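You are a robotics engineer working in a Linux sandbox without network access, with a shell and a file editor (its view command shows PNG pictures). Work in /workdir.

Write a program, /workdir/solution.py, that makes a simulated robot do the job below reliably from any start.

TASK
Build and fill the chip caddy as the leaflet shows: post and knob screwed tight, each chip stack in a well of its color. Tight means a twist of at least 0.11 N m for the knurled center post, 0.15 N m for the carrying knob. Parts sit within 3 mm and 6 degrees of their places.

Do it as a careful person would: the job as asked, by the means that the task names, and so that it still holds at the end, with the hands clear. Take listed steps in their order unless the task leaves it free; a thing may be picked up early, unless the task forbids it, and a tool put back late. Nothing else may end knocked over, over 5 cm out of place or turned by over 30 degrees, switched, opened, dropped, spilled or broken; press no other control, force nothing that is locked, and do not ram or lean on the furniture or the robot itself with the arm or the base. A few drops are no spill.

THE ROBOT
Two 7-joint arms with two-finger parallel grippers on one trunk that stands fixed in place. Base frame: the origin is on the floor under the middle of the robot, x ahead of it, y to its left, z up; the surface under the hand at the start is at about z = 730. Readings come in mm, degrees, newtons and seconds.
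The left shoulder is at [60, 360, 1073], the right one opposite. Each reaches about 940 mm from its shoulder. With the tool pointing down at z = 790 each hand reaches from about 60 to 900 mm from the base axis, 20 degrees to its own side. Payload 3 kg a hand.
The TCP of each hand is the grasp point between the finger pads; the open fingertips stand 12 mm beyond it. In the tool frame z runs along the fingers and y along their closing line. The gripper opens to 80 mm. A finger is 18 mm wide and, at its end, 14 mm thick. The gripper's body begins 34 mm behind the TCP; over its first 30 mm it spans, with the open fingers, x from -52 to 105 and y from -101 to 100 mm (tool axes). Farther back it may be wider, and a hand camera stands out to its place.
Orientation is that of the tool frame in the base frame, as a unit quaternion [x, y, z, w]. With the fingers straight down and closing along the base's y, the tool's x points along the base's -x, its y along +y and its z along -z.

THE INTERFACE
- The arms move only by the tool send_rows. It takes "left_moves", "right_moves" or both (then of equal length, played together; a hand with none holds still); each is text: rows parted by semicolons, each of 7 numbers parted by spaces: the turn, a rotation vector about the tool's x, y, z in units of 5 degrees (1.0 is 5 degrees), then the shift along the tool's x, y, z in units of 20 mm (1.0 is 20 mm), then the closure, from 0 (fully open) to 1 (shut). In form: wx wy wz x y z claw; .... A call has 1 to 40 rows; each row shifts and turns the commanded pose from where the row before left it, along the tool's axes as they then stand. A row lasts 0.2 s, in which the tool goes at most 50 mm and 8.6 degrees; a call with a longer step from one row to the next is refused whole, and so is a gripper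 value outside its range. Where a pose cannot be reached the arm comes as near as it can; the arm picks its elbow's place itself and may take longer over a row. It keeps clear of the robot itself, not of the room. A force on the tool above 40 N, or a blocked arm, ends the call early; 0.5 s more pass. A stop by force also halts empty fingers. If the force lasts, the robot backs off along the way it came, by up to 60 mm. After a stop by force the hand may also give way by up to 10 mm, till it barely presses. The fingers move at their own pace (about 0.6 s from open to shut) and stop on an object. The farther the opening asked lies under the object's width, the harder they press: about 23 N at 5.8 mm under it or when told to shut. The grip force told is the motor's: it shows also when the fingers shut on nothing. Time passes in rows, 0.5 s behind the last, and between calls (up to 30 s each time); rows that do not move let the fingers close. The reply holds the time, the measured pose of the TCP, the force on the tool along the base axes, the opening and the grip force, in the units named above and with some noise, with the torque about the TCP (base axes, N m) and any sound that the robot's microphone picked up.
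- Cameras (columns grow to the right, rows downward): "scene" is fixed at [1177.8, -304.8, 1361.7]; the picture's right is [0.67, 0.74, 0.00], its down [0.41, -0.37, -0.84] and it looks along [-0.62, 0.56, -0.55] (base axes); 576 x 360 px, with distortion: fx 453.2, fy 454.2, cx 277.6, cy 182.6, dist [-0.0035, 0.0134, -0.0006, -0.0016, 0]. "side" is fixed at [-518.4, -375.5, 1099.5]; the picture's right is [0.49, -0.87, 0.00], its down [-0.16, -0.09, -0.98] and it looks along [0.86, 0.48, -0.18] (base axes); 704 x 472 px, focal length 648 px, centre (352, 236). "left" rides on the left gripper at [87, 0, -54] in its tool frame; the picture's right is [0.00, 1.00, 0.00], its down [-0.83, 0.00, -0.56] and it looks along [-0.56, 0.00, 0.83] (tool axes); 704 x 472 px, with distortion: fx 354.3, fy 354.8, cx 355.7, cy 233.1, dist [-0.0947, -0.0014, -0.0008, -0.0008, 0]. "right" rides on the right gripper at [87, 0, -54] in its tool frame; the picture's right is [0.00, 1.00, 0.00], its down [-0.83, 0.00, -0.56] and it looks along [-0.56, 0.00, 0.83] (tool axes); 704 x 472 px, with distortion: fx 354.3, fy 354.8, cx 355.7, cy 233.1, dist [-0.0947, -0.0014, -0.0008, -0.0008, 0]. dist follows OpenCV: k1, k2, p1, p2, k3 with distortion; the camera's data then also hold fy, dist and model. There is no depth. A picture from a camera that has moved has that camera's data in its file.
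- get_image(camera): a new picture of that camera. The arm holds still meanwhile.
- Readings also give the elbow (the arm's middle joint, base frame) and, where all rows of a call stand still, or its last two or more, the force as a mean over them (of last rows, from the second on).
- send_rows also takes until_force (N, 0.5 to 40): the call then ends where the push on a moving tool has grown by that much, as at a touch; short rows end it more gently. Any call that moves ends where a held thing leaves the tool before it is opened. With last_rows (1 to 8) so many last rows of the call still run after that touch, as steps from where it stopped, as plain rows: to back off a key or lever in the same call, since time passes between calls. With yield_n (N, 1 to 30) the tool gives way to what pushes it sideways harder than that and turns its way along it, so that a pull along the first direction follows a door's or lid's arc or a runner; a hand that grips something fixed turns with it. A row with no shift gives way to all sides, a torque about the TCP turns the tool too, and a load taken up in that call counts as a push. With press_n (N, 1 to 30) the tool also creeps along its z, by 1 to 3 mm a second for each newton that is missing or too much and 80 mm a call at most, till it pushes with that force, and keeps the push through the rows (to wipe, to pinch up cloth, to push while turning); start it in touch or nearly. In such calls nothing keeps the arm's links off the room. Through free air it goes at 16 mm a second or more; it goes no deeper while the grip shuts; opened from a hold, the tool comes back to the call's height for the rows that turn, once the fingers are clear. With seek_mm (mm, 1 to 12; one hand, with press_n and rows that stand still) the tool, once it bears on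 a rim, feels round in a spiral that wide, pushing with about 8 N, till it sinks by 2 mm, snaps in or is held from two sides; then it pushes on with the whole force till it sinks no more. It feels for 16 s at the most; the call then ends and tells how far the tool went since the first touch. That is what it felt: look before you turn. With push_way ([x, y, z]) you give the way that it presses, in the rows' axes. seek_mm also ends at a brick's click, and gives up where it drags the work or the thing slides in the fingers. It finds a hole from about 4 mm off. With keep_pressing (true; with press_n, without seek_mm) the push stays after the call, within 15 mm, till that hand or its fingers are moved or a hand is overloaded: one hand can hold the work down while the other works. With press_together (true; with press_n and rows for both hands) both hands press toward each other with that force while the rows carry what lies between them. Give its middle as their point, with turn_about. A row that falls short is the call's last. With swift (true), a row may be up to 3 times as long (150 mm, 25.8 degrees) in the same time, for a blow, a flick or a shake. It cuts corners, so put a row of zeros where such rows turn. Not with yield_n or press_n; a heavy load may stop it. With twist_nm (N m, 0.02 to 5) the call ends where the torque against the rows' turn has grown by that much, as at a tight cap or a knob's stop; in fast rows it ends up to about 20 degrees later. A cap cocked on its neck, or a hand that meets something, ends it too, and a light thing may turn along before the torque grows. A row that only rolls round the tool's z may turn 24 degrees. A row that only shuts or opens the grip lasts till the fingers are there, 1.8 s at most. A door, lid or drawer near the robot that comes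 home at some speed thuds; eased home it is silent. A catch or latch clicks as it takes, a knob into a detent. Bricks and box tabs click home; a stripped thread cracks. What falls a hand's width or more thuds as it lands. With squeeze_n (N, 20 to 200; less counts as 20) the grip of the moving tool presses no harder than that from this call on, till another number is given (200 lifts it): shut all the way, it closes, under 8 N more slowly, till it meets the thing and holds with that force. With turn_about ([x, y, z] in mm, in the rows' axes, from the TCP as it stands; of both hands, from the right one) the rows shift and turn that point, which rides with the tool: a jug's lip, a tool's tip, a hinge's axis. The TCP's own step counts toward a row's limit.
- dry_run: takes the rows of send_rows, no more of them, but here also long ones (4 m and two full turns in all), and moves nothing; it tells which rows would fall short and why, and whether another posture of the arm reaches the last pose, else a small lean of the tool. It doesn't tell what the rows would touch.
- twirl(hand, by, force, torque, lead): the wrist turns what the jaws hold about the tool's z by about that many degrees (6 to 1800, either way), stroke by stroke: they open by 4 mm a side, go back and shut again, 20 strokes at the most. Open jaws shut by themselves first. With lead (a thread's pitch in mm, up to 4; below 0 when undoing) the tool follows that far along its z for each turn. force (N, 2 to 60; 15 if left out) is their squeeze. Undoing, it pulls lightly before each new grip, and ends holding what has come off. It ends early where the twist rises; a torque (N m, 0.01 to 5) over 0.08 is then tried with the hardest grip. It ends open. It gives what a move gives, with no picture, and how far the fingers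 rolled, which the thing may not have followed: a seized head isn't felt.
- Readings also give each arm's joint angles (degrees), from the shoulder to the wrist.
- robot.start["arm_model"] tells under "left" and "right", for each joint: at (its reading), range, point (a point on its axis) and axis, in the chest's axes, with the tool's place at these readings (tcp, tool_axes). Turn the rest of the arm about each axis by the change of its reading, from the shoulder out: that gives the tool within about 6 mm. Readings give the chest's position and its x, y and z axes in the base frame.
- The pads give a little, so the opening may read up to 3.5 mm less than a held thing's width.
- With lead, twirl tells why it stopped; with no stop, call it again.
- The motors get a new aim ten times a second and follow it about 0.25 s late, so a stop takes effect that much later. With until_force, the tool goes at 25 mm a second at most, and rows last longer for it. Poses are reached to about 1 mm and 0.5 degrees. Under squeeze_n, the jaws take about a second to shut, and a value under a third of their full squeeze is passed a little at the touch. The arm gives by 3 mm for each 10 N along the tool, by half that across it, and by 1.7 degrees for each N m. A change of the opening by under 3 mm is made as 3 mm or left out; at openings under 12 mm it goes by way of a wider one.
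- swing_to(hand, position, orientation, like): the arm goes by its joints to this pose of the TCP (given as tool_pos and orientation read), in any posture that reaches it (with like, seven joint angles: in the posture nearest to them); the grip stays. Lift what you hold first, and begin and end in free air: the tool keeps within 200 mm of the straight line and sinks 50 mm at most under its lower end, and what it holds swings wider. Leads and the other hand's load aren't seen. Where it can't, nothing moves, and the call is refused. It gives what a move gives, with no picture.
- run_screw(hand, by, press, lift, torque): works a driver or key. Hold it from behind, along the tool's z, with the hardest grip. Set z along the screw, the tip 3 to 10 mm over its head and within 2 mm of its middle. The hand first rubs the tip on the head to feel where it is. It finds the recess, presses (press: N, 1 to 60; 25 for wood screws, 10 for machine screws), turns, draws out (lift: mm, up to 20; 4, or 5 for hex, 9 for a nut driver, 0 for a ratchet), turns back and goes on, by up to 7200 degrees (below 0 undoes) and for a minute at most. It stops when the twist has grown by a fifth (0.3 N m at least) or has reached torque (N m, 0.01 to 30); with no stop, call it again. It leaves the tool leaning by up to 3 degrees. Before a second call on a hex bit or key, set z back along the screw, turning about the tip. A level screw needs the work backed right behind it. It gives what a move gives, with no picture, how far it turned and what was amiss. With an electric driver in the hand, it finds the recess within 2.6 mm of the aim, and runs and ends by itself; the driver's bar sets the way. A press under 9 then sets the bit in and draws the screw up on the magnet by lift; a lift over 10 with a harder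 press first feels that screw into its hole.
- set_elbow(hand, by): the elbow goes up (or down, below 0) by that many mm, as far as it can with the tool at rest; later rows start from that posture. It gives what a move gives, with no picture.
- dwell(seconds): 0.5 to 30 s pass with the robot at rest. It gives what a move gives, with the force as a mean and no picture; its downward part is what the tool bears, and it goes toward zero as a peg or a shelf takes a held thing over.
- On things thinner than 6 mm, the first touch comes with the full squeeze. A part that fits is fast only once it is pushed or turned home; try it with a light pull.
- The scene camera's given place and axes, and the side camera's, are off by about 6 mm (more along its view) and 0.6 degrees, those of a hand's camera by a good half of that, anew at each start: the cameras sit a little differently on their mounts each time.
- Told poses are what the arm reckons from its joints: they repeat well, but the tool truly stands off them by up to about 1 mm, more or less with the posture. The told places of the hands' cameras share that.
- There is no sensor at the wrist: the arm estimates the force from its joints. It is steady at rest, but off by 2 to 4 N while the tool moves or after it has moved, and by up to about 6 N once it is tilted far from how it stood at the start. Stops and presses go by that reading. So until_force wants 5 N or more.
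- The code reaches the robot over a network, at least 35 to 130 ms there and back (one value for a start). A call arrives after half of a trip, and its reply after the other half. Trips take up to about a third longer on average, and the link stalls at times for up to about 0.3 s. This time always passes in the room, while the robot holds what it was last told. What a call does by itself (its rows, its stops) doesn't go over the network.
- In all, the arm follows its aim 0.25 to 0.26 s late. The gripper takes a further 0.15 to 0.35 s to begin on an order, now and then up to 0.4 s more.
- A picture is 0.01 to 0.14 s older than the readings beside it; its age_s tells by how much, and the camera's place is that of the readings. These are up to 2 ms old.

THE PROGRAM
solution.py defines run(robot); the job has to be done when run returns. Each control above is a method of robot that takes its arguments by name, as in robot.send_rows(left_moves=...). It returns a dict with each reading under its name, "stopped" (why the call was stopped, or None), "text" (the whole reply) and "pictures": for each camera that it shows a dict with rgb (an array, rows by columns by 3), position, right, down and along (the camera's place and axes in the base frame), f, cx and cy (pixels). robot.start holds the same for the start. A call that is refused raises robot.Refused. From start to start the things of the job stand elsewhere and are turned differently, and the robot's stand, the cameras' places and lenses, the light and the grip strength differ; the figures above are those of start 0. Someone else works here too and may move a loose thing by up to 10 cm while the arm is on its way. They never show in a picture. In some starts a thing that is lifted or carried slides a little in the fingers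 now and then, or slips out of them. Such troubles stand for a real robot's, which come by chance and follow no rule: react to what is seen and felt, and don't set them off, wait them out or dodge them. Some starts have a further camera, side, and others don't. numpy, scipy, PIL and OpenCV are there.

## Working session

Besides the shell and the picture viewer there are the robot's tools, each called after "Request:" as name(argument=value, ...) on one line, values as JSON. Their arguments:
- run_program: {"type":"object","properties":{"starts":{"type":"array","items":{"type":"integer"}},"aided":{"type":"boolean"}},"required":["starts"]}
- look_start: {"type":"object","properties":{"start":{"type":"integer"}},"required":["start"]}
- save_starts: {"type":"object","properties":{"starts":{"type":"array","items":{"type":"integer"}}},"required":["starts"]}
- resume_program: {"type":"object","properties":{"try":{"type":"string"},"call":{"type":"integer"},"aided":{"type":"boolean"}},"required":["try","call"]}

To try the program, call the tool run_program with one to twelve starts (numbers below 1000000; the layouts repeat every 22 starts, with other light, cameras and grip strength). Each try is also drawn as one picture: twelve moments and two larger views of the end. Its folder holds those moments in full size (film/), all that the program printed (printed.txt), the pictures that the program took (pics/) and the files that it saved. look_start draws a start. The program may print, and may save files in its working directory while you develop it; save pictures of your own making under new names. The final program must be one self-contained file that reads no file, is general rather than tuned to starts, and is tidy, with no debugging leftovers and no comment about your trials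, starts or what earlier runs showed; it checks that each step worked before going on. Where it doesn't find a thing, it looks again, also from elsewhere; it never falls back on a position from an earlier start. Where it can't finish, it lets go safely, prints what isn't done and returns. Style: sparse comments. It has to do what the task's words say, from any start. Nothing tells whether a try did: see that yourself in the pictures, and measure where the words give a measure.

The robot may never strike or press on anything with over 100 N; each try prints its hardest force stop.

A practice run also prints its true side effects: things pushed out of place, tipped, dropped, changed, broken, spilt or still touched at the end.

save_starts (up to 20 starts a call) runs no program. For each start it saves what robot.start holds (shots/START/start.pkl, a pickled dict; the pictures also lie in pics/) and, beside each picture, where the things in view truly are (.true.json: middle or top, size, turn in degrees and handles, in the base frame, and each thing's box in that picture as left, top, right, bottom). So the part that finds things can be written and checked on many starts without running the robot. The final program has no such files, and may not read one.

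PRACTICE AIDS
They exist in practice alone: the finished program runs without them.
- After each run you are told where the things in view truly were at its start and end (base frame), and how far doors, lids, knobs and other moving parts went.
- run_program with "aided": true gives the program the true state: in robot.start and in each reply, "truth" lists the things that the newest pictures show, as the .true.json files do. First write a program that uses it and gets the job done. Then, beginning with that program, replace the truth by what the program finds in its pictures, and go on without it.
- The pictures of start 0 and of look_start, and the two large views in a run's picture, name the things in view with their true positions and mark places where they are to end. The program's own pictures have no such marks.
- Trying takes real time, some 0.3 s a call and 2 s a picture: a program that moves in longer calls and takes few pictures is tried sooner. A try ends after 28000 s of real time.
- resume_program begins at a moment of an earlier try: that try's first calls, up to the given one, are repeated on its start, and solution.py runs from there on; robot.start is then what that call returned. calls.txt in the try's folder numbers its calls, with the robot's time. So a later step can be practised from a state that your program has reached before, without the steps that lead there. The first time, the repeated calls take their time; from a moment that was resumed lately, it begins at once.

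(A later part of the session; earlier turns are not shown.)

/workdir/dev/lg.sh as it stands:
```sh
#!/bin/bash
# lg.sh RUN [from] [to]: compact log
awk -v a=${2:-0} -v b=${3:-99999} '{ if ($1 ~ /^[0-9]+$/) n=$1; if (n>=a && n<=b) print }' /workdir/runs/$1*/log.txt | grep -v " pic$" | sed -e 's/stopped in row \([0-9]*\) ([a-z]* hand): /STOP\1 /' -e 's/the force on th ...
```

```bash
cd /workdir; W=170 dev/lg.sh 036_start92 150 380 | head -260
```

```text
 150 l swing n0 t270 p=[ 359. 188.2 1055.5] e=[ -54 225 1347] q=[-29 -41 49 143 30 85 1] F=[-0.5, 0.7, -1.0] w=79.4/0.0 (1s)
 152 l swing n0 t271 p=[ 358.7 58.4 1055.2] e=[ -18 229 1362] q=[-30 -31 64 131 33 83 17] F=[-0.4, 0.7, 0.4] w=79.4/0.0 (1s)
 154 l swing n0 t273 p=[ 529.6 -31.4 1054.7] e=[ 237 280 1336] q=[12 23 30 91 -2 82 42] F=[-2.3, -0.7, -1.2] w=79.4/0.0 (2s)
 156 l swing n0 t275 p=[ 528.9 88.7 1055.8] e=[ 186 323 1372] q=[ -5 10 35 108 0 78 31] F=[0.1, -0.4, 0.8] w=79.4/0.0 (1s)
 158 l swing n0 t277 p=[ 529.2 208.6 1055.2] e=[ 148 350 1387] q=[-58 3 76 118 0 77 19] F=[-0.1, -0.9, -1.0] w=79.4/0.0 (1s)
 160 l swing n0 t279 p=[ 528.7 328.5 1055.2] e=[ 124 320 1391] q=[-63 -7 65 122 5 77 0] F=[-1.5, -2.2, -1.9] w=79.4/0.1 (1s)
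 162 l swing n0 t281 p=[ 689.2 318.4 1055.8] e=[ 275 381 1318] q=[-14 28 24 82 -10 88 10] F=[-1.8, 0.0, -1.6] w=79.4/0.0 (1s)
 164 l swing n0 t283 p=[ 689.4 198.2 1055.4] e=[ 290 333 1303] q=[ 0 31 19 76 -7 90 19] F=[-2.1, -0.8, -0.5] w=79.4/0.1 (1s)
 166 l swing n0 t284 p=[ 688.8 78.1 1055.4] e=[ 313 274 1261] q=[14 40 14 60 -4 95 27] F=[-1.3, -1.0, 0.1] w=79.4/0.1 (1s)
 168 l swing n0 t289 p=[ 808.7 118.3 1032.6] e=[ 296 301 1290] q=[ 10 34 11 85 -28 38 -144] F=[-0.6, -1.8, 0.9] w=79.4/0.1 (4s)
 170 l swing n0 t290 p=[ 808. 227.6 1032.1] e=[ 279 333 1314] q=[ 4 28 7 95 -20 31 -156] F=[-2.1, -4.7, 1.5] w=79.4/0.1 (1s)
 172 l swing n0 t291 p=[ 808.5 337.7 1032.6] e=[ 271 373 1322] q=[ -7 26 10 99 -14 28 -169] F=[-2.7, -4.5, -0.3] w=79.4/0.1 (1s)
 174 l swing n0 t296 p=[581.7 167.3 949.5] e=[ 184 222 1342] q=[ 64 22 -39 114 -15 63 -56] F=[0.2, -2.0, -1.1] w=79.4/0.1 (3s)
 176 l swing n0 t299 p=[623. 196.1 946.6] e=[ 302 298 1283] q=[15 35 -2 84 8 94 11] F=[-2.2, -0.1, -1.2] w=79.4/0.1 (2s)
 178 l swing n0 t301 p=[517.1 196.4 934.7] e=[ 147 329 1386] q=[ 22 2 -2 138 1 41 19] F=[-0.1, -0.6, -0.8] w=79.4/0.0 (2s)
 180 l swing n0 t304 p=[564.4 129. 935.8] e=[ 154 213 1349] q=[ 81 22 -58 123 26 49 80] F=[-1.4, -0.8, -1.7] w=79.4/0.1 (2s)
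 182 l swing n0 t307 p=[ 329.5 360. 1290.5] e=[-120 379 1345] q=[ 5 -48 -3 128 -2 101 3] F=[-0.9, -1.4, -0.7] w=79.4/0.1 (2s)
 183 r swing n0 t310 p=[567.4 139. 945.1] e=[ 276 -210 1267] q=[32 39 9 82 20 65 27] F=[-0.2, 0.5, -2.2] w=80.0/0.0 (2s)
 185 r swing n0 t311 p=[516.2 150.6 935.1] e=[ 218 -205 1313] q=[ 43 28 4 103 15 41 35] F=[0.4, 1.1, -0.8] w=80.0/0.1 (1s)
 187 r swing n0 t314 p=[564.3 112.1 940.1] e=[ 250 -218 1297] q=[ 33 32 11 93 -3 54 -30] F=[-1.3, -0.7, -0.8] w=80.0/0.1 (1s)
 189 r swing n0 t316 p=[ 551.7 -124.3 1000.2] e=[ 180 -320 1374] q=[ 15 8 5 119 21 62 7] F=[0.6, 1.2, -1.7] w=80.0/0.1 (1s)
 191 r swing n0 t318 p=[ 712.3 -123.9 1000.6] e=[ 302 -296 1282] q=[15 36 0 77 19 77 7] F=[-2.0, 1.2, -0.5] w=80.0/0.0 (1s)
 193 r swing n0 t323 p=[ 798. -124.7 984.9] e=[ 314 -362 1278] q=[ -10 38 32 93 -31 26 -141] F=[0.7, -0.9, 0.7] w=80.0/0.0 (3s)
 195 r swing n0 t325 p=[798.4 -15.6 984.3] e=[ 317 -277 1256] q=[ 14 42 14 82 -18 28 -141] F=[0.7, 0.9, 1.6] w=80.0/0.1 (1s)
 there post False q0.23 col0.28 c=[524.2 47.7 750.2] tilt90.2 moved=[0. 0. 0.] 0.0deg err=
 seated post False q0.12 col0.09 c=[579.9 194.6 803.5] tilt1.6 moved=[-1.4 -1.2 9.6] 1.6deg err=
SURVEY 196 missing [] seated 1
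CHECKPOINT 196 clock 460
TAKE post [535. 59.5 751.1] tilt90 left cost12.3 lean64 h58 tilts 27/64 -> seat [581.3 195.8 793.9]
 197 r swing n0 t357 p=[ 380.1 -449.9 1100.1] e=[ -41 -223 1352] q=[-43 -44 23 151 17 72 -31] F=[0.4, -0.5, -0.7] w=80.0/0.0 (24s)
 198 l swing n0 t360 p=[517. 76.1 950.1] e=[ 187 376 1374] q=[-44 14 70 142 -54 11 27] F=[-1.9, -1.7, -0.7] w=79.4/0.0 (3s)
 199 l n6 t362 p=[516.2 76.1 827.4] e=[ 286 374 1308] q=[ -17 32 39 130 -105 12 70] F=[-2.5, -1.1, 0.7] w=79.4/0.1 (1s)
 there post True q0.77 col0.67 c=[534.7 59.7 751.1] tilt90.0 moved=[-0.3 0.2 -0. ] 0.0deg err=
 201 l n1 t364 p=[516.7 77.3 827.4] F=[-1.6, -2.0, 0.8] w=17.3/0.0 (1s)
 202 l n20 U t368 p=[516.4 76.3 756.9] F=[-1.3, -1.9, -0.1] w=17.3/0.0 (4s)
 203 l n1 t370 p=[516.6 76.4 757. ] F=[-0.5, -1.0, 0.6] w=7.4/27.6 (2s)
 204 l n4 t371 p=[515.7 76. 791.9] e=[ 310 379 1282] q=[ -16 38 39 128 -114 15 75] F=[-3.6, -3.1, -2.8] w=7.4/26.9 (3s)
 load post True q0.00 col0.67 c=[534.1 59.1 786.1] tilt89.9 moved=[ 0.4 -0.1 0.2] 0.1deg err=
 206 l n9 t374 p=[515.7 76.8 910.2] e=[ 216 365 1360] q=[-25 17 48 139 -70 8 41] F=[-0.2, -4.3, -1.9] w=7.4/27.0 (5s)
 207 l swing n0 t376 p=[638.2 125.4 970.8] e=[ 264 376 1328] q=[-22 28 49 107 -25 57 -2] F=[-1.0, -0.7, -3.5] w=7.4/27.1 (4s)
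 208 l swing n0 t378 p=[578.7 190.2 910.2] e=[ 247 260 1321] q=[ 23 26 14 118 -68 81 -35] F=[-3.7, -1.3, -2.1] w=7.3/27.0 (4s)
 209 l n4 t379 p=[579.3 188.6 856.6] e=[ 272 248 1295] q=[ 24 33 13 116 -70 80 -30] F=[-1.4, -2.4, -0.8] w=7.3/27.1 (3s)
 load post True q0.00 col0.81 c=[581.6 193.2 831.4] tilt0.1 moved=[-0.2 -0.9 -0.6] 0.2deg err=
 caddy base True q0.83 col0.41 c=[581.7 195.9 755.9] tilt0.0 moved=[ 0.5 0.1 -0.1] 0.0deg err=
 211 l n1 t380 p=[584.2 188.5 855. ] F=[-2.2, -0.8, -2.2] w=7.3/26.9 (1s)
 212 l n30 U t384 p=[584.9 189. 833.6] F=[-0.7, -1.2, 2.5] w=7.3/26.4 STOP15 touch (6s)
 213 l n16 U t385 p=[584.9 188.9 833.6] F=[-1.5, -1.1, 2.9] w=7.3/27.0 STOP3 touch (3s)
 touch 15.1
 214 l n1 t386 p=[584.8 189. 836.2] F=[-1.9, -1.2, -0.8] w=7.3/27.3 (1s)
 215 l n1 t387 p=[578.7 190.6 837. ] F=[-1.1, -0.4, -2.9] w=7.3/27.7 (1s)
 216 l n17 U t388 p=[579. 190.7 833.5] F=[-2.3, -1.5, 0.4] w=7.3/27.0 STOP4 touch (3s)
 217 l n15 U t389 p=[579. 190.7 833.4] F=[-2.4, -1.3, 0.7] w=7.3/26.6 STOP3 touch (3s)
 touch 12.8
 218 l n1 t390 p=[580.2 190. 835.1] F=[-2.6, -1.8, -2.4] w=7.3/26.6 (2s)
 219 l n16 U t391 p=[580.4 190. 833.7] F=[-2.7, -2.1, 0.1] w=7.3/26.8 STOP4 touch (3s)
 touch 13.1
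 220 l n1 t392 p=[580.1 191.2 835.2] F=[-2.7, -1.9, -3.1] w=7.3/26.7 (2s)
 221 l n16 U t393 p=[580.1 191.1 833.5] F=[-1.0, -0.8, 0.0] w=7.3/26.9 STOP3 touch (2s)
 touch 12.9
 222 l n1 t394 p=[578.7 191.1 835.4] F=[-2.0, -1.2, -1.8] w=7.3/26.7 (2s)
 223 l n16 U t395 p=[578.1 190.8 833.6] F=[-1.7, -1.9, 0.8] w=7.3/27.2 STOP3 touch (3s)
 touch 13.0
 224 l n1 t396 p=[578.3 191.2 835.2] F=[-1.3, -1.7, -2.8] w=7.3/27.2 (1s)
 225 l n1 t397 p=[578.7 189.5 835.9] F=[-1.4, -1.4, -1.7] w=7.3/27.1 (1s)
 226 l n16 U t399 p=[579.2 190. 826.3] F=[-1.4, -1.1, 0.6] w=7.3/27.0 STOP9 touch (5s)
 touch 5.7
 LOWER True off=[-0.1 -0.4 7.8] [15.1 12.8 13.1 12.9 13. 5.7]
 227 l n1 t401 p=[579.2 190. 826.3] F=[-1.7, -0.7, 0.8] w=13.3/0.0 (2s)
 228 l n5 t402 p=[579.5 189.8 896.4] e=[ 252 257 1316] q=[ 23 28 13 117 -68 80 -34] F=[-1.8, -0.8, -0.5] w=13.3/0.0 (1s)
 229 l n1 t404 p=[579.2 189.4 896.6] F=[-1.1, -1.0, 0.6] w=80.0/0.1 (1s)
 caddy base True q0.80 col0.52 c=[581.6 196. 755.7] tilt0.0 moved=[-0.2 0.1 -0.1] 0.0deg err=
 seated post True q0.91 col0.95 c=[581.7 196.1 799.5] tilt0.4 moved=[0.2 0.1 5.8] 0.4deg err=
CHECKPOINT 230 clock 576
 231 l n3 t405 p=[579.1 189.9 950.2] e=[ 226 268 1339] q=[ 23 21 14 119 -66 82 -38] F=[-2.0, -0.5, -0.5] w=80.0/0.0 (1s)
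 232 l swing n0 t408 p=[581.6 196. 910.5] e=[ 211 334 1361] q=[ 1 14 17 128 -7 40 -83] F=[-2.5, -2.4, -0.8] w=80.0/0.1 (2s)
 233 l n2 t408 p=[581.7 196. 875.3] e=[ 232 333 1349] q=[ 1 18 16 128 -9 35 -81] F=[0.2, -0.6, 0.5] w=80.0/0.1 (1s)
 there post True q0.84 col0.84 c=[581.8 196.7 798.9] tilt0.8 moved=[ 0.1 0.6 -0.7] 1.1deg err=
 235 l n1 t410 p=[581.7 197.1 874. ] F=[-0.6, -0.4, 0.5] w=33.7/0.1 (1s)
 236 l n20 U t414 p=[582.7 196.2 803.5] F=[-1.0, -0.6, 0.7] w=33.7/0.0 (4s)
 237 l n7 U t416 p=[583.2 195.9 800.1] F=[-0.2, -0.9, 1.8] w=33.7/0.0 STOP6 touch (2s)
 238 l n5 U t418 p=[582.7 195.8 800.1] F=[-1.1, -1.4, 0.8] w=33.7/0.1 STOP4 touch (2s)
 239 l n1 t418 p=[581.6 197.3 802.3] F=[-1.0, -1.5, -0.6] w=33.7/0.0 (1s)
 240 l n8 t421 p=[582. 196.6 803.2] e=[ 250 251 1315] q=[ 36 28 -17 127 18 27 62] F=[-2.2, 0.7, -0.4] w=33.7/0.1 (2s)
 241 l n1 {'squeeze_n': 22} t422 p=[582.1 196.9 802.7] F=[-2.4, -0.8, 1.0] Tz=-0.19 w=23.4/21.1 (2s)
 242 l n16 {'press_n': 8, 'twist_nm': 0.15} t423 p=[582.1 197. 802.6] F=[-2.5, -3.5, -0.8] Tz=-0.11 w=23.4/20.6 STOP3 the torque grew by the amount asked; the comm (2s)
 243 l n10 {'press_n': 10} t426 p=[582.2 196.9 802.5] F=[-3.7, -0.1, 9.0] Tz=-0.12 w=23.4/20.4 (5s)
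 244 l n1 {'squeeze_n': 200} t427 p=[582. 196.9 802.4] F=[-1.2, -2.0, -0.8] Tz=-0.14 w=33.4/0.0 (2s)
 245 l n1 t428 p=[582.1 197. 801.5] F=[0.1, -1.7, -0.9] w=33.4/0.1 (1s)
 246 l n1 t428 p=[582.2 197. 802.3] F=[-1.9, -2.0, -1.8] w=33.4/0.1 (1s)
 247 l n3 t430 p=[582.1 197.2 802.8] e=[ 248 244 1313] q=[ 39 29 -20 127 20 28 77] F=[-0.7, -2.4, -0.8] w=33.4/0.0 (1s)
 248 l n1 {'squeeze_n': 22} t431 p=[581.9 196.8 802.8] F=[-1.2, -0.6, -0.1] Tz=-0.12 w=23.3/21.0 (2s)
 249 l n16 {'press_n': 8, 'twist_nm': 0.15} t435 p=[581.9 196.4 802. ] F=[-0.1, -0.1, 1.3] Tz=0.01 w=23.1/21.7 STOP12 the torque grew by the amount asked; the com (7s)
 250 l n10 {'press_n': 10} t437 p=[581.9 196.3 801.8] F=[-5.4, 0.3, 12.3] Tz=-0.03 w=23.1/21.3 (5s)
 251 l n1 {'squeeze_n': 200} t439 p=[581.9 196.3 801.9] F=[-0.7, -1.8, 1.1] Tz=-0.05 w=33.1/0.0 (3s)
 252 l n1 t440 p=[582.1 196.3 800.7] F=[0.2, -2.7, 1.2] w=33.1/0.0 (1s)
 253 l n1 t441 p=[581.9 196.2 801.7] F=[-0.7, -1.1, -0.9] w=33.1/0.0 (1s)
 254 l n7 t443 p=[582.4 196.7 801.9] e=[ 254 259 1315] q=[ 33 28 -14 127 14 27 63] F=[-2.2, 0.1, -1.6] w=33.1/0.1 (2s)
 255 l n1 {'squeeze_n': 22} t444 p=[582.1 196.6 801.9] F=[-2.0, 0.2, -1.5] Tz=-0.11 w=23.4/21.3 (3s)
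 256 l n16 {'press_n': 8, 'twist_nm': 0.15} t449 p=[581.8 196.4 800.8] F=[-3.9, -0.6, 9.5] Tz=-0.15 w=23.3/20.7 (11s)
 257 l n1 {'squeeze_n': 200} t451 p=[581.7 196.5 800.7] F=[-0.8, -0.8, -0.3] Tz=-0.15 w=33.3/0.1 (2s)
 258 l n1 t451 p=[581.8 196.5 800.8] F=[-1.0, -1.0, -0.3] w=33.3/0.1 (1s)
 259 l n1 t452 p=[581.8 196.5 800.8] F=[-1.0, -0.9, -0.2] w=33.3/0.1 (1s)
 260 l n10 t455 p=[582.3 196.7 801. ] e=[ 259 270 1316] q=[ 28 28 -10 127 9 26 54] F=[-0.9, -1.3, 0.8] w=33.3/0.1 (2s)
 261 l n1 {'squeeze_n': 22} t456 p=[581.9 196.4 801. ] F=[-1.0, -1.6, -0.8] Tz=-0.1 w=23.3/20.8 (2s)
 262 l n16 {'press_n': 8, 'twist_nm': 0.15} t461 p=[582.3 196.2 799.6] F=[-5.0, 0.6, 7.5] Tz=0.0 w=23.1/20.6 (13s)
 263 l n1 {'squeeze_n': 200} t463 p=[582.3 196.2 799.7] F=[-1.4, -1.3, -1.8] Tz=-0.01 w=33.1/0.1 (3s)
 264 l n1 t463 p=[582.3 196.2 799.7] F=[-1.5, -1.2, -1.7] w=33.1/0.1 (1s)
 265 l n1 t464 p=[582.3 196.2 799.7] F=[-1.4, -1.2, -1.7] w=33.1/0.0 (1s)
 266 l n10 t467 p=[582.2 196.6 799.4] e=[ 261 275 1316] q=[ 26 28 -8 127 7 26 54] F=[-1.1, -1.4, -2.2] w=33.1/0.1 (2s)
 267 l n1 {'squeeze_n': 22} t468 p=[582. 196.2 799.4] F=[0.2, -1.0, -2.4] Tz=-0.02 w=23.4/21.5 (2s)
 268 l n16 {'press_n': 8, 'twist_nm': 0.15} t472 p=[582.1 196.2 798.1] F=[-3.0, -2.2, 7.3] Tz=-0.2 w=23.4/22.1 (12s)
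 269 l n1 {'squeeze_n': 200} t473 p=[582.2 196.3 798.1] F=[0.1, -1.9, 0.0] Tz=-0.17 w=33.4/0.0 (2s)
 270 l n1 t474 p=[582.1 196.2 798.1] F=[0.2, -1.9, 0.1] w=33.4/0.1 (1s)
 271 l n1 t475 p=[582.2 196.5 799.4] F=[-0.5, -1.9, -1.7] w=33.4/0.1 (1s)
 272 l n10 t478 p=[582.2 196.8 799.1] e=[ 263 278 1316] q=[ 24 27 -6 127 6 26 54] F=[-0.5, -1.1, 0.2] w=33.4/0.1 (2s)
 273 l n1 {'squeeze_n': 22} t479 p=[581.9 196.1 798.9] F=[-0.4, -0.9, -0.3] Tz=-0.03 w=23.1/21.8 (2s)
 274 l n16 {'press_n': 8, 'twist_nm': 0.15} t482 p=[582.2 196.1 797.6] F=[-3.0, -3.7, 1.5] Tz=0.08 w=22.9/20.6 STOP15 the torque grew by the amount asked; the com (13s)
 275 l n10 {'press_n': 10} t485 p=[582.8 196.7 796.3] F=[-7.5, 0.3, 13.8] Tz=0.13 w=23.4/21.9 (6s)
 276 l n1 {'squeeze_n': 200} t487 p=[582.8 196.7 796.3] F=[-1.2, -0.8, 0.7] Tz=-0.03 w=33.4/0.1 (4s)
 277 l n1 t488 p=[582.9 196.7 796.3] F=[-0.8, -1.9, 2.8] w=33.4/0.0 (1s)
 278 l n1 t488 p=[582.3 196.2 796.4] F=[-0.5, -0.7, 2.2] w=33.4/0.1 (1s)
 279 l n1 t489 p=[583.3 196.3 796.3] F=[-1.6, -0.9, -1.6] w=33.4/0.1 (1s)
 280 l n9 t492 p=[582.8 196.5 797.2] e=[ 263 277 1314] q=[ 25 28 -7 127 5 25 56] F=[-1.1, -1.6, -1.0] w=33.4/0.1 (3s)
 281 l n1 {'squeeze_n': 22} t493 p=[582.8 197. 797.2] F=[-0.2, -1.3, 0.5] Tz=-0.04 w=23.0/20.7 (3s)
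 282 l n16 {'press_n': 8, 'twist_nm': 0.15} t494 p=[582. 196. 796.5] F=[-1.8, -1.0, -0.4] Tz=-0.14 w=23.4/22.5 STOP2 the torque grew by the amount asked; the comm (2s)
 283 l n10 {'press_n': 10} t496 p=[582.9 196.5 796.2] F=[-3.8, 0.7, 10.5] Tz=0.12 w=23.4/22.4 (5s)
 284 l n1 {'squeeze_n': 200} t498 p=[582.9 196.5 796.2] F=[0.6, -0.3, -0.6] Tz=-0.07 w=33.3/0.1 (2s)
 285 l n1 t499 p=[583. 196.5 796.2] F=[-3.0, -1.3, 1.4] w=33.3/0.1 (1s)
 286 l n5 t500 p=[582.8 196.9 864.6] e=[ 229 303 1347] q=[ 19 18 -2 128 0 33 35] F=[-0.8, 0.1, -1.5] w=33.3/0.1 (2s)
 287 l n1 t502 p=[582.7 196.8 864.8] F=[-0.8, 0.0, -1.3] w=79.7/0.0 (1s)
 288 l swing n0 t503 p=[581.7 197.3 923.8] e=[ 196 314 1366] q=[ 21 12 -4 127 1 41 47] F=[-0.4, -1.3, -1.2] w=79.7/0.0 (1s)
 290 l swing n0 t506 p=[581.8 196.9 923.4] e=[ 220 391 1356] q=[-34 19 52 127 -22 43 -57] F=[-0.6, -1.5, -1.9] w=79.7/0.1 (3s)
 292 l swing n0 t510 p=[582. 196.9 923.6] e=[ 221 393 1355] q=[ -35 19 53 127 -22 44 -177] F=[0.7, -0.5, -1.3] w=79.7/0.0 (4s)
 caddy base True q0.80 col0.50 c=[581.1 195.6 755.2] tilt0.0 moved=[-0.4 -0.4 -0.5] 0.0deg err=
 seated post True q0.80 col0.87 c=[581.5 195.7 794.2] tilt0.4 moved=[0.3 0.1 1. ] 0.4deg err=
CHECKPOINT 293 clock 745
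TAKE pillar [543.6 -41. 764.8] tilt0 left cost1.4 lean0 h25 tilts 0/0 -> seat [540.9 281.7 778. ]
 294 l swing n0 t514 p=[543.5 -41. 855. ] e=[ 272 255 1298] q=[ 19 33 22 109 -18 41 -99] F=[-1.0, -1.0, -0.5] w=79.7/0.0 (4s)
 295 l n1 t515 p=[543.7 -41.3 838.1] F=[-1.7, 0.4, 1.0] w=79.7/0.1 (1s)
 there pillar True q0.83 col0.87 c=[545.4 -40.1 764.9] tilt0.0 moved=[1.8 1. 0. ] 0.0deg err=
 297 l n1 t517 p=[545.5 -40. 838.2] F=[-1.3, -2.8, -0.3] w=23.5/0.0 (2s)
 298 l n20 U t521 p=[545.1 -39.7 767.4] F=[-0.2, -1.0, 0.5] w=23.5/0.1 (4s)
 299 l n1 t522 p=[545.1 -39.7 767.5] F=[-0.2, -1.0, 0.0] w=13.4/26.5 (3s)
 300 l n4 t524 p=[545.6 -38.9 802.1] e=[ 294 246 1270] q=[ 20 39 20 108 -21 38 -97] F=[-0.5, -2.6, -3.1] w=13.4/27.1 (2s)
 load pillar True q0.91 col0.92 c=[545.2 -39.4 799. ] tilt0.3 moved=[-0.7 -0.2 -0.5] 0.3deg err=
 302 l n8 t526 p=[545.1 -39.5 910.6] e=[ 254 268 1319] q=[ 16 27 25 108 -15 48 -101] F=[0.2, -0.9, -0.7] w=13.4/27.0 (3s)
 303 l swing n0 t529 p=[540.9 281.5 910.5] e=[ 161 310 1380] q=[ 61 8 -51 140 10 36 -118] F=[-1.7, -4.1, -0.8] w=13.4/26.8 (5s)
 304 l n8 t531 p=[540.5 282.1 811.2] e=[ 221 245 1333] q=[ 50 24 -36 138 33 26 -134] F=[-0.3, -1.6, -1.0] w=13.4/27.0 (3s)
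 load pillar True q0.80 col0.92 c=[540.9 281.4 808. ] tilt0.2 moved=[ 0.8 -1. 0. ] 0.3deg err=
 caddy base True q0.71 col0.68 c=[582.3 195.5 755.4] tilt0.0 moved=[ 1.1 -0.1 0.2] 0.0deg err=
 306 l n1 t532 p=[542.3 281.3 810.9] F=[-1.8, -1.4, -0.3] w=13.4/27.1 (1s)
 307 l n25 U t536 p=[542.7 281.4 788.7] F=[-1.3, -1.2, 1.1] w=13.4/26.6 STOP16 touch (5s)
 308 l n11 U t537 p=[542.5 281.5 788.4] F=[-0.7, -0.5, -0.8] w=13.4/26.8 STOP4 touch (3s)
 touch 7.0
 309 l n1 t538 p=[542.5 280.6 790.7] F=[0.0, -1.3, -1.7] w=13.4/27.5 (1s)
 310 l n13 U t539 p=[542.5 280.7 789.4] F=[-1.1, -2.1, -0.2] w=13.4/27.0 STOP2 touch (2s)
 touch 8.0
 311 l n1 t540 p=[542.7 281.2 791.6] F=[-1.6, -1.1, -1.8] w=13.4/27.6 (1s)
 312 l n13 U t541 p=[542.7 281.2 789.3] F=[-1.3, -0.4, -1.0] w=13.4/27.0 STOP3 touch (2s)
 touch 7.9
 313 l n1 t542 p=[542.4 282.1 791. ] F=[-1.7, -1.3, -2.4] w=13.4/27.2 (1s)
 314 l n13 U t544 p=[542.5 282.4 781.9] F=[-1.9, 0.3, 0.6] w=13.4/26.5 STOP8 touch (3s)
 touch 0.6
 LOWER True off=[0.2 1.3 0.5] [7. 8. 7.9 0.6]
 315 l n1 t546 p=[542.5 282.4 781.9] F=[-2.1, 0.0, 0.7] w=19.4/0.0 (2s)
 316 l n5 t547 p=[541.8 281.8 851.6] e=[ 198 269 1355] q=[ 53 18 -41 139 23 30 -126] F=[-0.1, -0.4, -1.1] w=19.4/0.1 (2s)
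 317 l n1 t549 p=[541.9 282.1 851.6] F=[-0.2, -0.5, -1.4] w=80.0/0.1 (1s)
 caddy base True q0.80 col0.66 c=[581.3 195.9 755.6] tilt0.0 moved=[-0.9 0.4 0.2] 0.0deg err=
 seated pillar True q0.80 col0.89 c=[541.5 281.7 776.9] tilt0.9 moved=[ 0.5 -0.1 -1.5] 0.9deg err=
CHECKPOINT 318 clock 803
TAKE pillar [580.3 24.1 764.9] tilt0 left cost2.2 lean0 h37 tilts 0/0 -> seat [667.3 236.3 778.3]
 319 l n2 t551 p=[542.4 282.2 880.6] e=[ 180 288 1368] q=[ 55 13 -45 139 16 33 -122] F=[-1.5, -1.9, -0.9] w=80.0/0.0 (2s)
 320 l swing n0 t553 p=[580.2 24.1 880. ] e=[ 256 268 1318] q=[ 20 27 13 112 -9 42 -156] F=[-0.1, 0.1, -0.9] w=80.0/0.0 (3s)
 321 l n2 t554 p=[580.2 24. 850.2] e=[ 268 262 1305] q=[ 21 30 13 112 -10 39 -155] F=[-1.9, 1.4, 0.4] w=80.0/0.1 (1s)
 there pillar True q0.91 col0.92 c=[582.1 23.6 764.9] tilt0.0 moved=[ 1.8 -0.5 0. ] 0.0deg err=
 323 l n1 t556 p=[582.4 23.6 850.3] F=[-0.5, 0.6, -1.6] w=23.0/0.0 (2s)
 324 l n20 U t560 p=[582.1 23.2 777.9] F=[0.3, -0.4, 0.4] w=23.0/0.1 (3s)
 325 l n1 t562 p=[582.2 23.2 778. ] F=[0.5, -0.2, 0.7] w=13.3/26.9 (2s)
 326 l n4 t563 p=[581.7 23.3 812.4] e=[ 285 257 1286] q=[ 20 35 13 111 -13 35 -154] F=[-0.9, -0.6, -0.6] w=0.0/21.2 the pillar slipped out of the hand (2s)
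TROUBLE the pillar slipped out of the hand [('advance', 1900), ('take', 1790), ('rise', 675), ('go', 659), ('move', 654), ('send', 640), ('call', 633)]
 327 l n1 t564 p=[581.9 23.3 812.6] F=[-0.8, -1.1, -0.5] w=6.0/0.1 (1s)
 328 l n6 t566 p=[581.8 23.6 901.9] e=[ 250 276 1325] q=[ 18 25 16 111 -10 44 -156] F=[-0.5, -1.0, -2.0] w=6.0/0.0 (1s)
 329 l n1 t568 p=[581.7 23.5 902.1] F=[-0.6, -1.1, -1.8] w=80.0/0.1 (1s)
 330 l swing n0 t572 p=[ 374.6 330.5 1061.9] e=[ -16 231 1363] q=[-39 -37 39 145 19 86 -15] F=[0.1, -0.9, -1.2] w=80.0/0.1 (3s)
 332 l swing n0 t573 p=[ 375.8 200.6 1061.9] e=[ -25 235 1363] q=[-32 -35 48 140 27 87 0] F=[-1.9, -0.4, -0.8] w=80.0/0.1 (1s)
 334 l swing n0 t574 p=[ 375. 70.6 1062. ] e=[ 10 245 1375] q=[-31 -26 62 129 30 84 16] F=[-0.7, -0.5, -1.1] w=80.0/0.1 (1s)
 336 l swing n0 t577 p=[ 544.7 -20.2 1061.5] e=[ 245 281 1331] q=[12 24 28 88 1 85 39] F=[-1.6, 1.0, -1.7] w=80.0/0.0 (2s)
 338 l swing n0 t579 p=[ 545.4 99.8 1061.8] e=[ 198 319 1366] q=[ 3 12 24 103 4 82 27] F=[-0.9, -0.8, -0.5] w=80.0/0.1 (2s)
 340 l swing n0 t580 p=[ 544.8 219.9 1062.5] e=[ 164 348 1382] q=[-21 5 37 112 2 82 15] F=[0.2, -0.7, -1.6] w=80.0/0.1 (1s)
 342 l swing n0 t582 p=[ 544.7 339.6 1062.1] e=[ 148 362 1387] q=[-42 2 45 116 0 82 3] F=[-0.1, -2.3, -0.6] w=80.0/0.0 (1s)
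 344 l swing n0 t585 p=[ 704.5 331.5 1062.2] e=[ 296 355 1299] q=[ 0 32 2 72 0 95 3] F=[-1.7, 1.5, -0.6] w=80.0/0.0 (3s)
 346 l swing n0 t586 p=[ 704.5 210.9 1061.9] e=[ 305 307 1282] q=[13 36 -2 66 5 97 11] F=[-1.1, -0.1, -2.7] w=80.0/0.0 (1s)
 348 l swing n0 t588 p=[ 704.4 90.9 1061.9] e=[ 331 265 1229] q=[ 17 47 6 47 2 103 23] F=[0.1, 0.8, -1.2] w=80.0/0.0 (1s)
 350 l swing n0 t592 p=[ 824.4 129.7 1044.9] e=[ 303 299 1282] q=[ 11 36 9 79 -18 42 -152] F=[-1.8, -2.1, 0.5] w=80.0/0.1 (5s)
 352 l swing n0 t594 p=[ 824.9 238.1 1044.6] e=[ 289 329 1304] q=[ 6 30 4 88 -10 37 -164] F=[-0.2, -0.9, 1.7] w=80.0/0.1 (2s)
 354 l swing n0 t596 p=[ 824.6 348.5 1045. ] e=[ 282 369 1312] q=[ -5 28 6 91 -5 35 -176] F=[-0.9, -3.3, -0.5] w=80.0/0.0 (1s)
 356 l swing n0 t601 p=[581.4 167.1 949.9] e=[ 185 222 1342] q=[ 64 22 -39 114 -15 63 -56] F=[-1.1, -2.6, -2.3] w=80.0/0.0 (4s)
 358 l swing n0 t604 p=[622.9 196. 947.1] e=[ 302 297 1283] q=[15 35 -2 84 9 94 11] F=[-0.7, -0.1, -2.3] w=80.0/0.0 (2s)
 360 l swing n0 t606 p=[516.2 196.4 935.1] e=[ 146 329 1386] q=[ 22 2 -2 139 0 41 19] F=[1.2, -0.6, -0.5] w=80.0/0.1 (2s)
 362 l swing n0 t608 p=[564.3 129.3 936.1] e=[ 154 214 1350] q=[ 81 22 -58 124 26 48 80] F=[-2.5, -0.4, 0.0] w=80.0/0.1 (2s)
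 364 l swing n0 t612 p=[ 330.3 360.3 1289.8] e=[-120 379 1345] q=[ 5 -48 -2 128 -2 101 3] F=[-2.1, -2.6, -1.2] w=80.0/0.1 (3s)
 365 r swing n0 t615 p=[567.1 138.5 944.9] e=[ 275 -210 1268] q=[32 39 9 82 20 64 27] F=[-0.2, 0.7, -1.7] w=80.0/0.0 (4s)
 367 r swing n0 t616 p=[515.2 149.9 934.9] e=[ 217 -205 1314] q=[ 43 28 4 103 15 41 36] F=[0.9, 0.3, -2.0] w=80.0/0.2 (2s)
 369 r swing n0 t619 p=[564.4 111.4 939.6] e=[ 251 -218 1297] q=[ 33 32 11 93 -3 54 -29] F=[0.7, -0.3, -0.7] w=80.0/0.0 (2s)
 371 r swing n0 t621 p=[ 567.3 -111.8 1006. ] e=[ 196 -291 1362] q=[ 35 14 -16 110 23 71 7] F=[-1.0, 0.9, -1.5] w=80.0/0.0 (2s)
 373 r swing n0 t623 p=[ 727.3 -111.8 1005.1] e=[ 328 -286 1245] q=[15 44 1 62 16 87 11] F=[-0.5, 0.5, -2.4] w=80.0/0.1 (2s)
 375 r swing n0 t629 p=[ 813.8 -115.7 996.7] e=[ 308 -304 1278] q=[ 10 37 10 86 -8 32 -156] F=[0.7, -0.4, 0.2] w=80.0/0.1 (6s)
 377 r swing n0 t630 p=[813.1 -5.8 996.4] e=[ 317 -245 1239] q=[ 23 45 3 71 -6 38 -149] F=[0.8, -0.2, 0.4] w=80.0/0.0 (1s)
 there knob False q0.05 col0.00 c=[830.5 -62.1 751.4] tilt69.8 moved=[0. 0. 0.] 0.0deg err=
 seated pillar False q0.17 col0.00 c=[667.9 234.7 781.6] tilt0.6 moved=[ 0.9 -1. 2.8] 0.6deg err=
 seated pillar False q0.23 col0.00 c=[493.4 154.8 781.9] tilt4.4 moved=[-1.5 -0.6 3.1] 4.4deg err=
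 seated pillar False q0.18 col0.00 c=[621.3 109.9 782.5] tilt0.6 moved=[0.2 0.4 3.7] 0.6deg err=
SURVEY 378 missing ['knob'] seated 3
CHECKPOINT 378 clock 938
TAKE pillar [572.6 1.6 755. ] tilt91 left cost6.6 lean70 h37 tilts 19/70 -> seat [494.8 155.3 778.8]
 379 r swing n0 t664 p=[ 380.2 -450. 1100.1] e=[ -41 -223 1352] q=[-43 -44 23 151 17 72 -31] F=[0.2, -0.2, 0.2] w=80.0/0.0 (26s)
 380 l swing n0 t667 p=[578.2 13. 855.4] e=[ 287 297 1300] q=[ 7 32 25 112 9 37 -94] F=[-1.6, 0.1, 1.1] w=80.0/0.1 (4s)
```

```bash
cd /workdir; ls runs/036_start92; ls runs/036_start92/film; ls runs/036_start92/pics | head -30; ls runs/036_start92/pics | wc -l; cat runs/036_start92/printed.txt | head -30; grep -E "^(TAKE|TROUBLE|SURVEY)" runs/036_start92/log.txt | head -40
```

```text
calls.txt
ck114.pkl
ck196.pkl
ck230.pkl
ck293.pkl
ck318.pkl
ck378.pkl
ck398.pkl
ck418.pkl
ck446.pkl
ck50.pkl
ck509.pkl
ck528.pkl
ck547.pkl
ck568.pkl
ck590.pkl
ck609.pkl
ck627.pkl
ck652.pkl
ck673.pkl
ck710.pkl
ck730.pkl
ck754.pkl
ck779.pkl
ck815.pkl
ck853.pkl
ck893.pkl
ck943.pkl
film
film.png
fits.jsonl
log.txt
pics
printed.txt
solution.py
ter114.pkl
ter196.pkl
ter378.pkl
ter50.pkl
ter509.pkl
ter943.pkl
views.jsonl
00_0s.png
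01_38s.png
02_105s.png
03_153s.png
04_252s.png
05_378s.png
06_521s.png
07_753s.png
08_1063s.png
09_1243s.png
10_1453s.png
11_1635s.png
000_left.json
000_left.png
000_right.json
000_right.png
000_scene.json
000_scene.png
000_side.json
000_side.png
003_left.json
003_left.png
005_left.json
005_left.png
008_left.json
008_left.png
010_left.json
010_left.png
012_left.json
012_left.png
015_left.json
015_left.png
017_left.json
017_left.png
019_left.json
019_left.png
022_left.json
022_left.png
024_left.json
024_left.png
027_left.json
027_left.png
492
Setback: the post slipped out of the hand.
Setback: the post did not stay where it was put.
The post is tight at 0.19 N m.
Setback: the pillar slipped out of the hand.
Setback: the pillar is no longer where it was.
Setback: the knob was not found.
Setback: the knob was not found.
stopped
SURVEY 50 missing [] seated 1
TAKE post [670.3 -98.  742.1] tilt90 left cost10.0 lean76 h58 tilts 14/76 -> seat [581.4 196.  793.9]
TROUBLE the post slipped out of the hand [('advance', 1901), ('put', 1819), ('insert', 1838), ('touch_down', 682), ('go', 659), ('move', 654), ('send', 640), ('call', 633)]
SURVEY 114 missing [] seated 1
TAKE post [606.2 158.5 769.5] tilt98 left cost4.4 lean-82 h25 tilts 16/8 -> spot [524.   48.  751.1]
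TROUBLE the post did not stay where it was put [('advance', 1901), ('put', 1823), ('confirm', 1857)]
SURVEY 196 missing [] seated 1
TAKE post [535.   59.5 751.1] tilt90 left cost12.3 lean64 h58 tilts 27/64 -> seat [581.3 195.8 793.9]
TAKE pillar [543.6 -41.  764.8] tilt0 left cost1.4 lean0 h25 tilts 0/0 -> seat [540.9 281.7 778. ]
TAKE pillar [580.3  24.1 764.9] tilt0 left cost2.2 lean0 h37 tilts 0/0 -> seat [667.3 236.3 778.3]
TROUBLE the pillar slipped out of the hand [('advance', 1900), ('take', 1790), ('rise', 675), ('go', 659), ('move', 654), ('send', 640), ('call', 633)]
SURVEY 378 missing ['knob'] seated 3
TAKE pillar [572.6   1.6 755. ] tilt91 left cost6.6 lean70 h37 tilts 19/70 -> seat [494.8 155.3 778.8]
TAKE white stack [745.2  -5.5 780.8] tilt0 left cost2.2 lean0 h70 tilts 0/0 -> spot [284.  -84.  771.9]
TAKE pillar [861.4  -0.8 755.9] tilt0 right cost13.0 lean58 h34 tilts 58/58 -> seat [621.9 109.3 778.3]
TAKE pillar [689.9 -59.2 739.6] tilt99 right cost17.7 lean64 h34 tilts 23/64 -> spot [548.  -24.  764.9]
TROUBLE the pillar is no longer where it was [('advance', 1900), ('take', 1781), ('reach_for', 1762)]
SURVEY 509 missing ['knob'] seated 5
TAKE green stack [795.9  55.7 780.9] tilt0 left cost3.5 lean-15 h76 tilts 15/15 -> spot [524.   48.  780.9]
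TAKE pillar [685.9 -62.9 737.1] tilt90 right cost21.4 lean58 h37 tilts 32/58 -> spot [440.  -84.  755.9]
TAKE pillar [439.3 -84.9 755.9] tilt0 left cost2.0 lean0 h34 tilts 0/0 -> seat [667.1 235.9 778.9]
TAKE plate [365.3  66.2 751.3] tilt0 left cost3.7 lean0 h16 tilts 0/0 -> seat [581.3 195.5 807.4]
TAKE deck [306.7 258.4 783.9] tilt0 right cost5.0 lean0 h68 tilts 0/0 -> seat [581.7 164.9 795.2]
TAKE deck [404.7 259.5 783.9] tilt0 right cost5.6 lean-0 h80 tilts 15/15 -> seat [580.3 223.5 797.2]
TAKE white stack [283.8 -88.1 773.6] tilt6 left cost1.6 lean15 h76 tilts 9/15 -> seat [503.4 190.9 793.9]
TAKE red stack [744.3 285.2 780.9] tilt0 left cost2.2 lean15 h64 tilts 15/15 -> seat [631.8 252.2 792.6]
TAKE white stack [818.5 213.8 780.9] tilt0 left cost2.3 lean0 h70 tilts 0/0 -> seat [657.6 198.6 792. ]
TAKE red stack [916.2 132.7 749.8] tilt90 left cost9.5 lean-58 h70 tilts 32/58 -> spot [356.   12.  780.9]
TAKE red stack [355.   10.8 780.8] tilt0 left cost2.3 lean0 h76 tilts 0/0 -> seat [526.9 137.2 792. ]
TAKE green stack [523.6  47.4 780.9] tilt0 left cost1.0 lean0 h70 tilts 0/0 -> seat [582.7 117.7 792. ]
TAKE blue stack [827.8 304.  780.9] tilt0 left cost2.7 lean0 h64 tilts 0/0 -> seat [521.1 247.5 792.2]
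TAKE blue stack [745.9 141.4 780.9] tilt0 left cost3.2 lean0 h76 tilts 0/0 -> seat [637.  143.8 792.2]
TAKE green stack [744.9 213.3 780.9] tilt0 left cost4.2 lean0 h76 tilts 0/0 -> seat [576.  272.7 792. ]
TROUBLE the knob was not found [('advance', 1898)]
SURVEY 943 missing ['knob'] seated 17
TROUBLE the knob was not found [('advance', 1898)]
```

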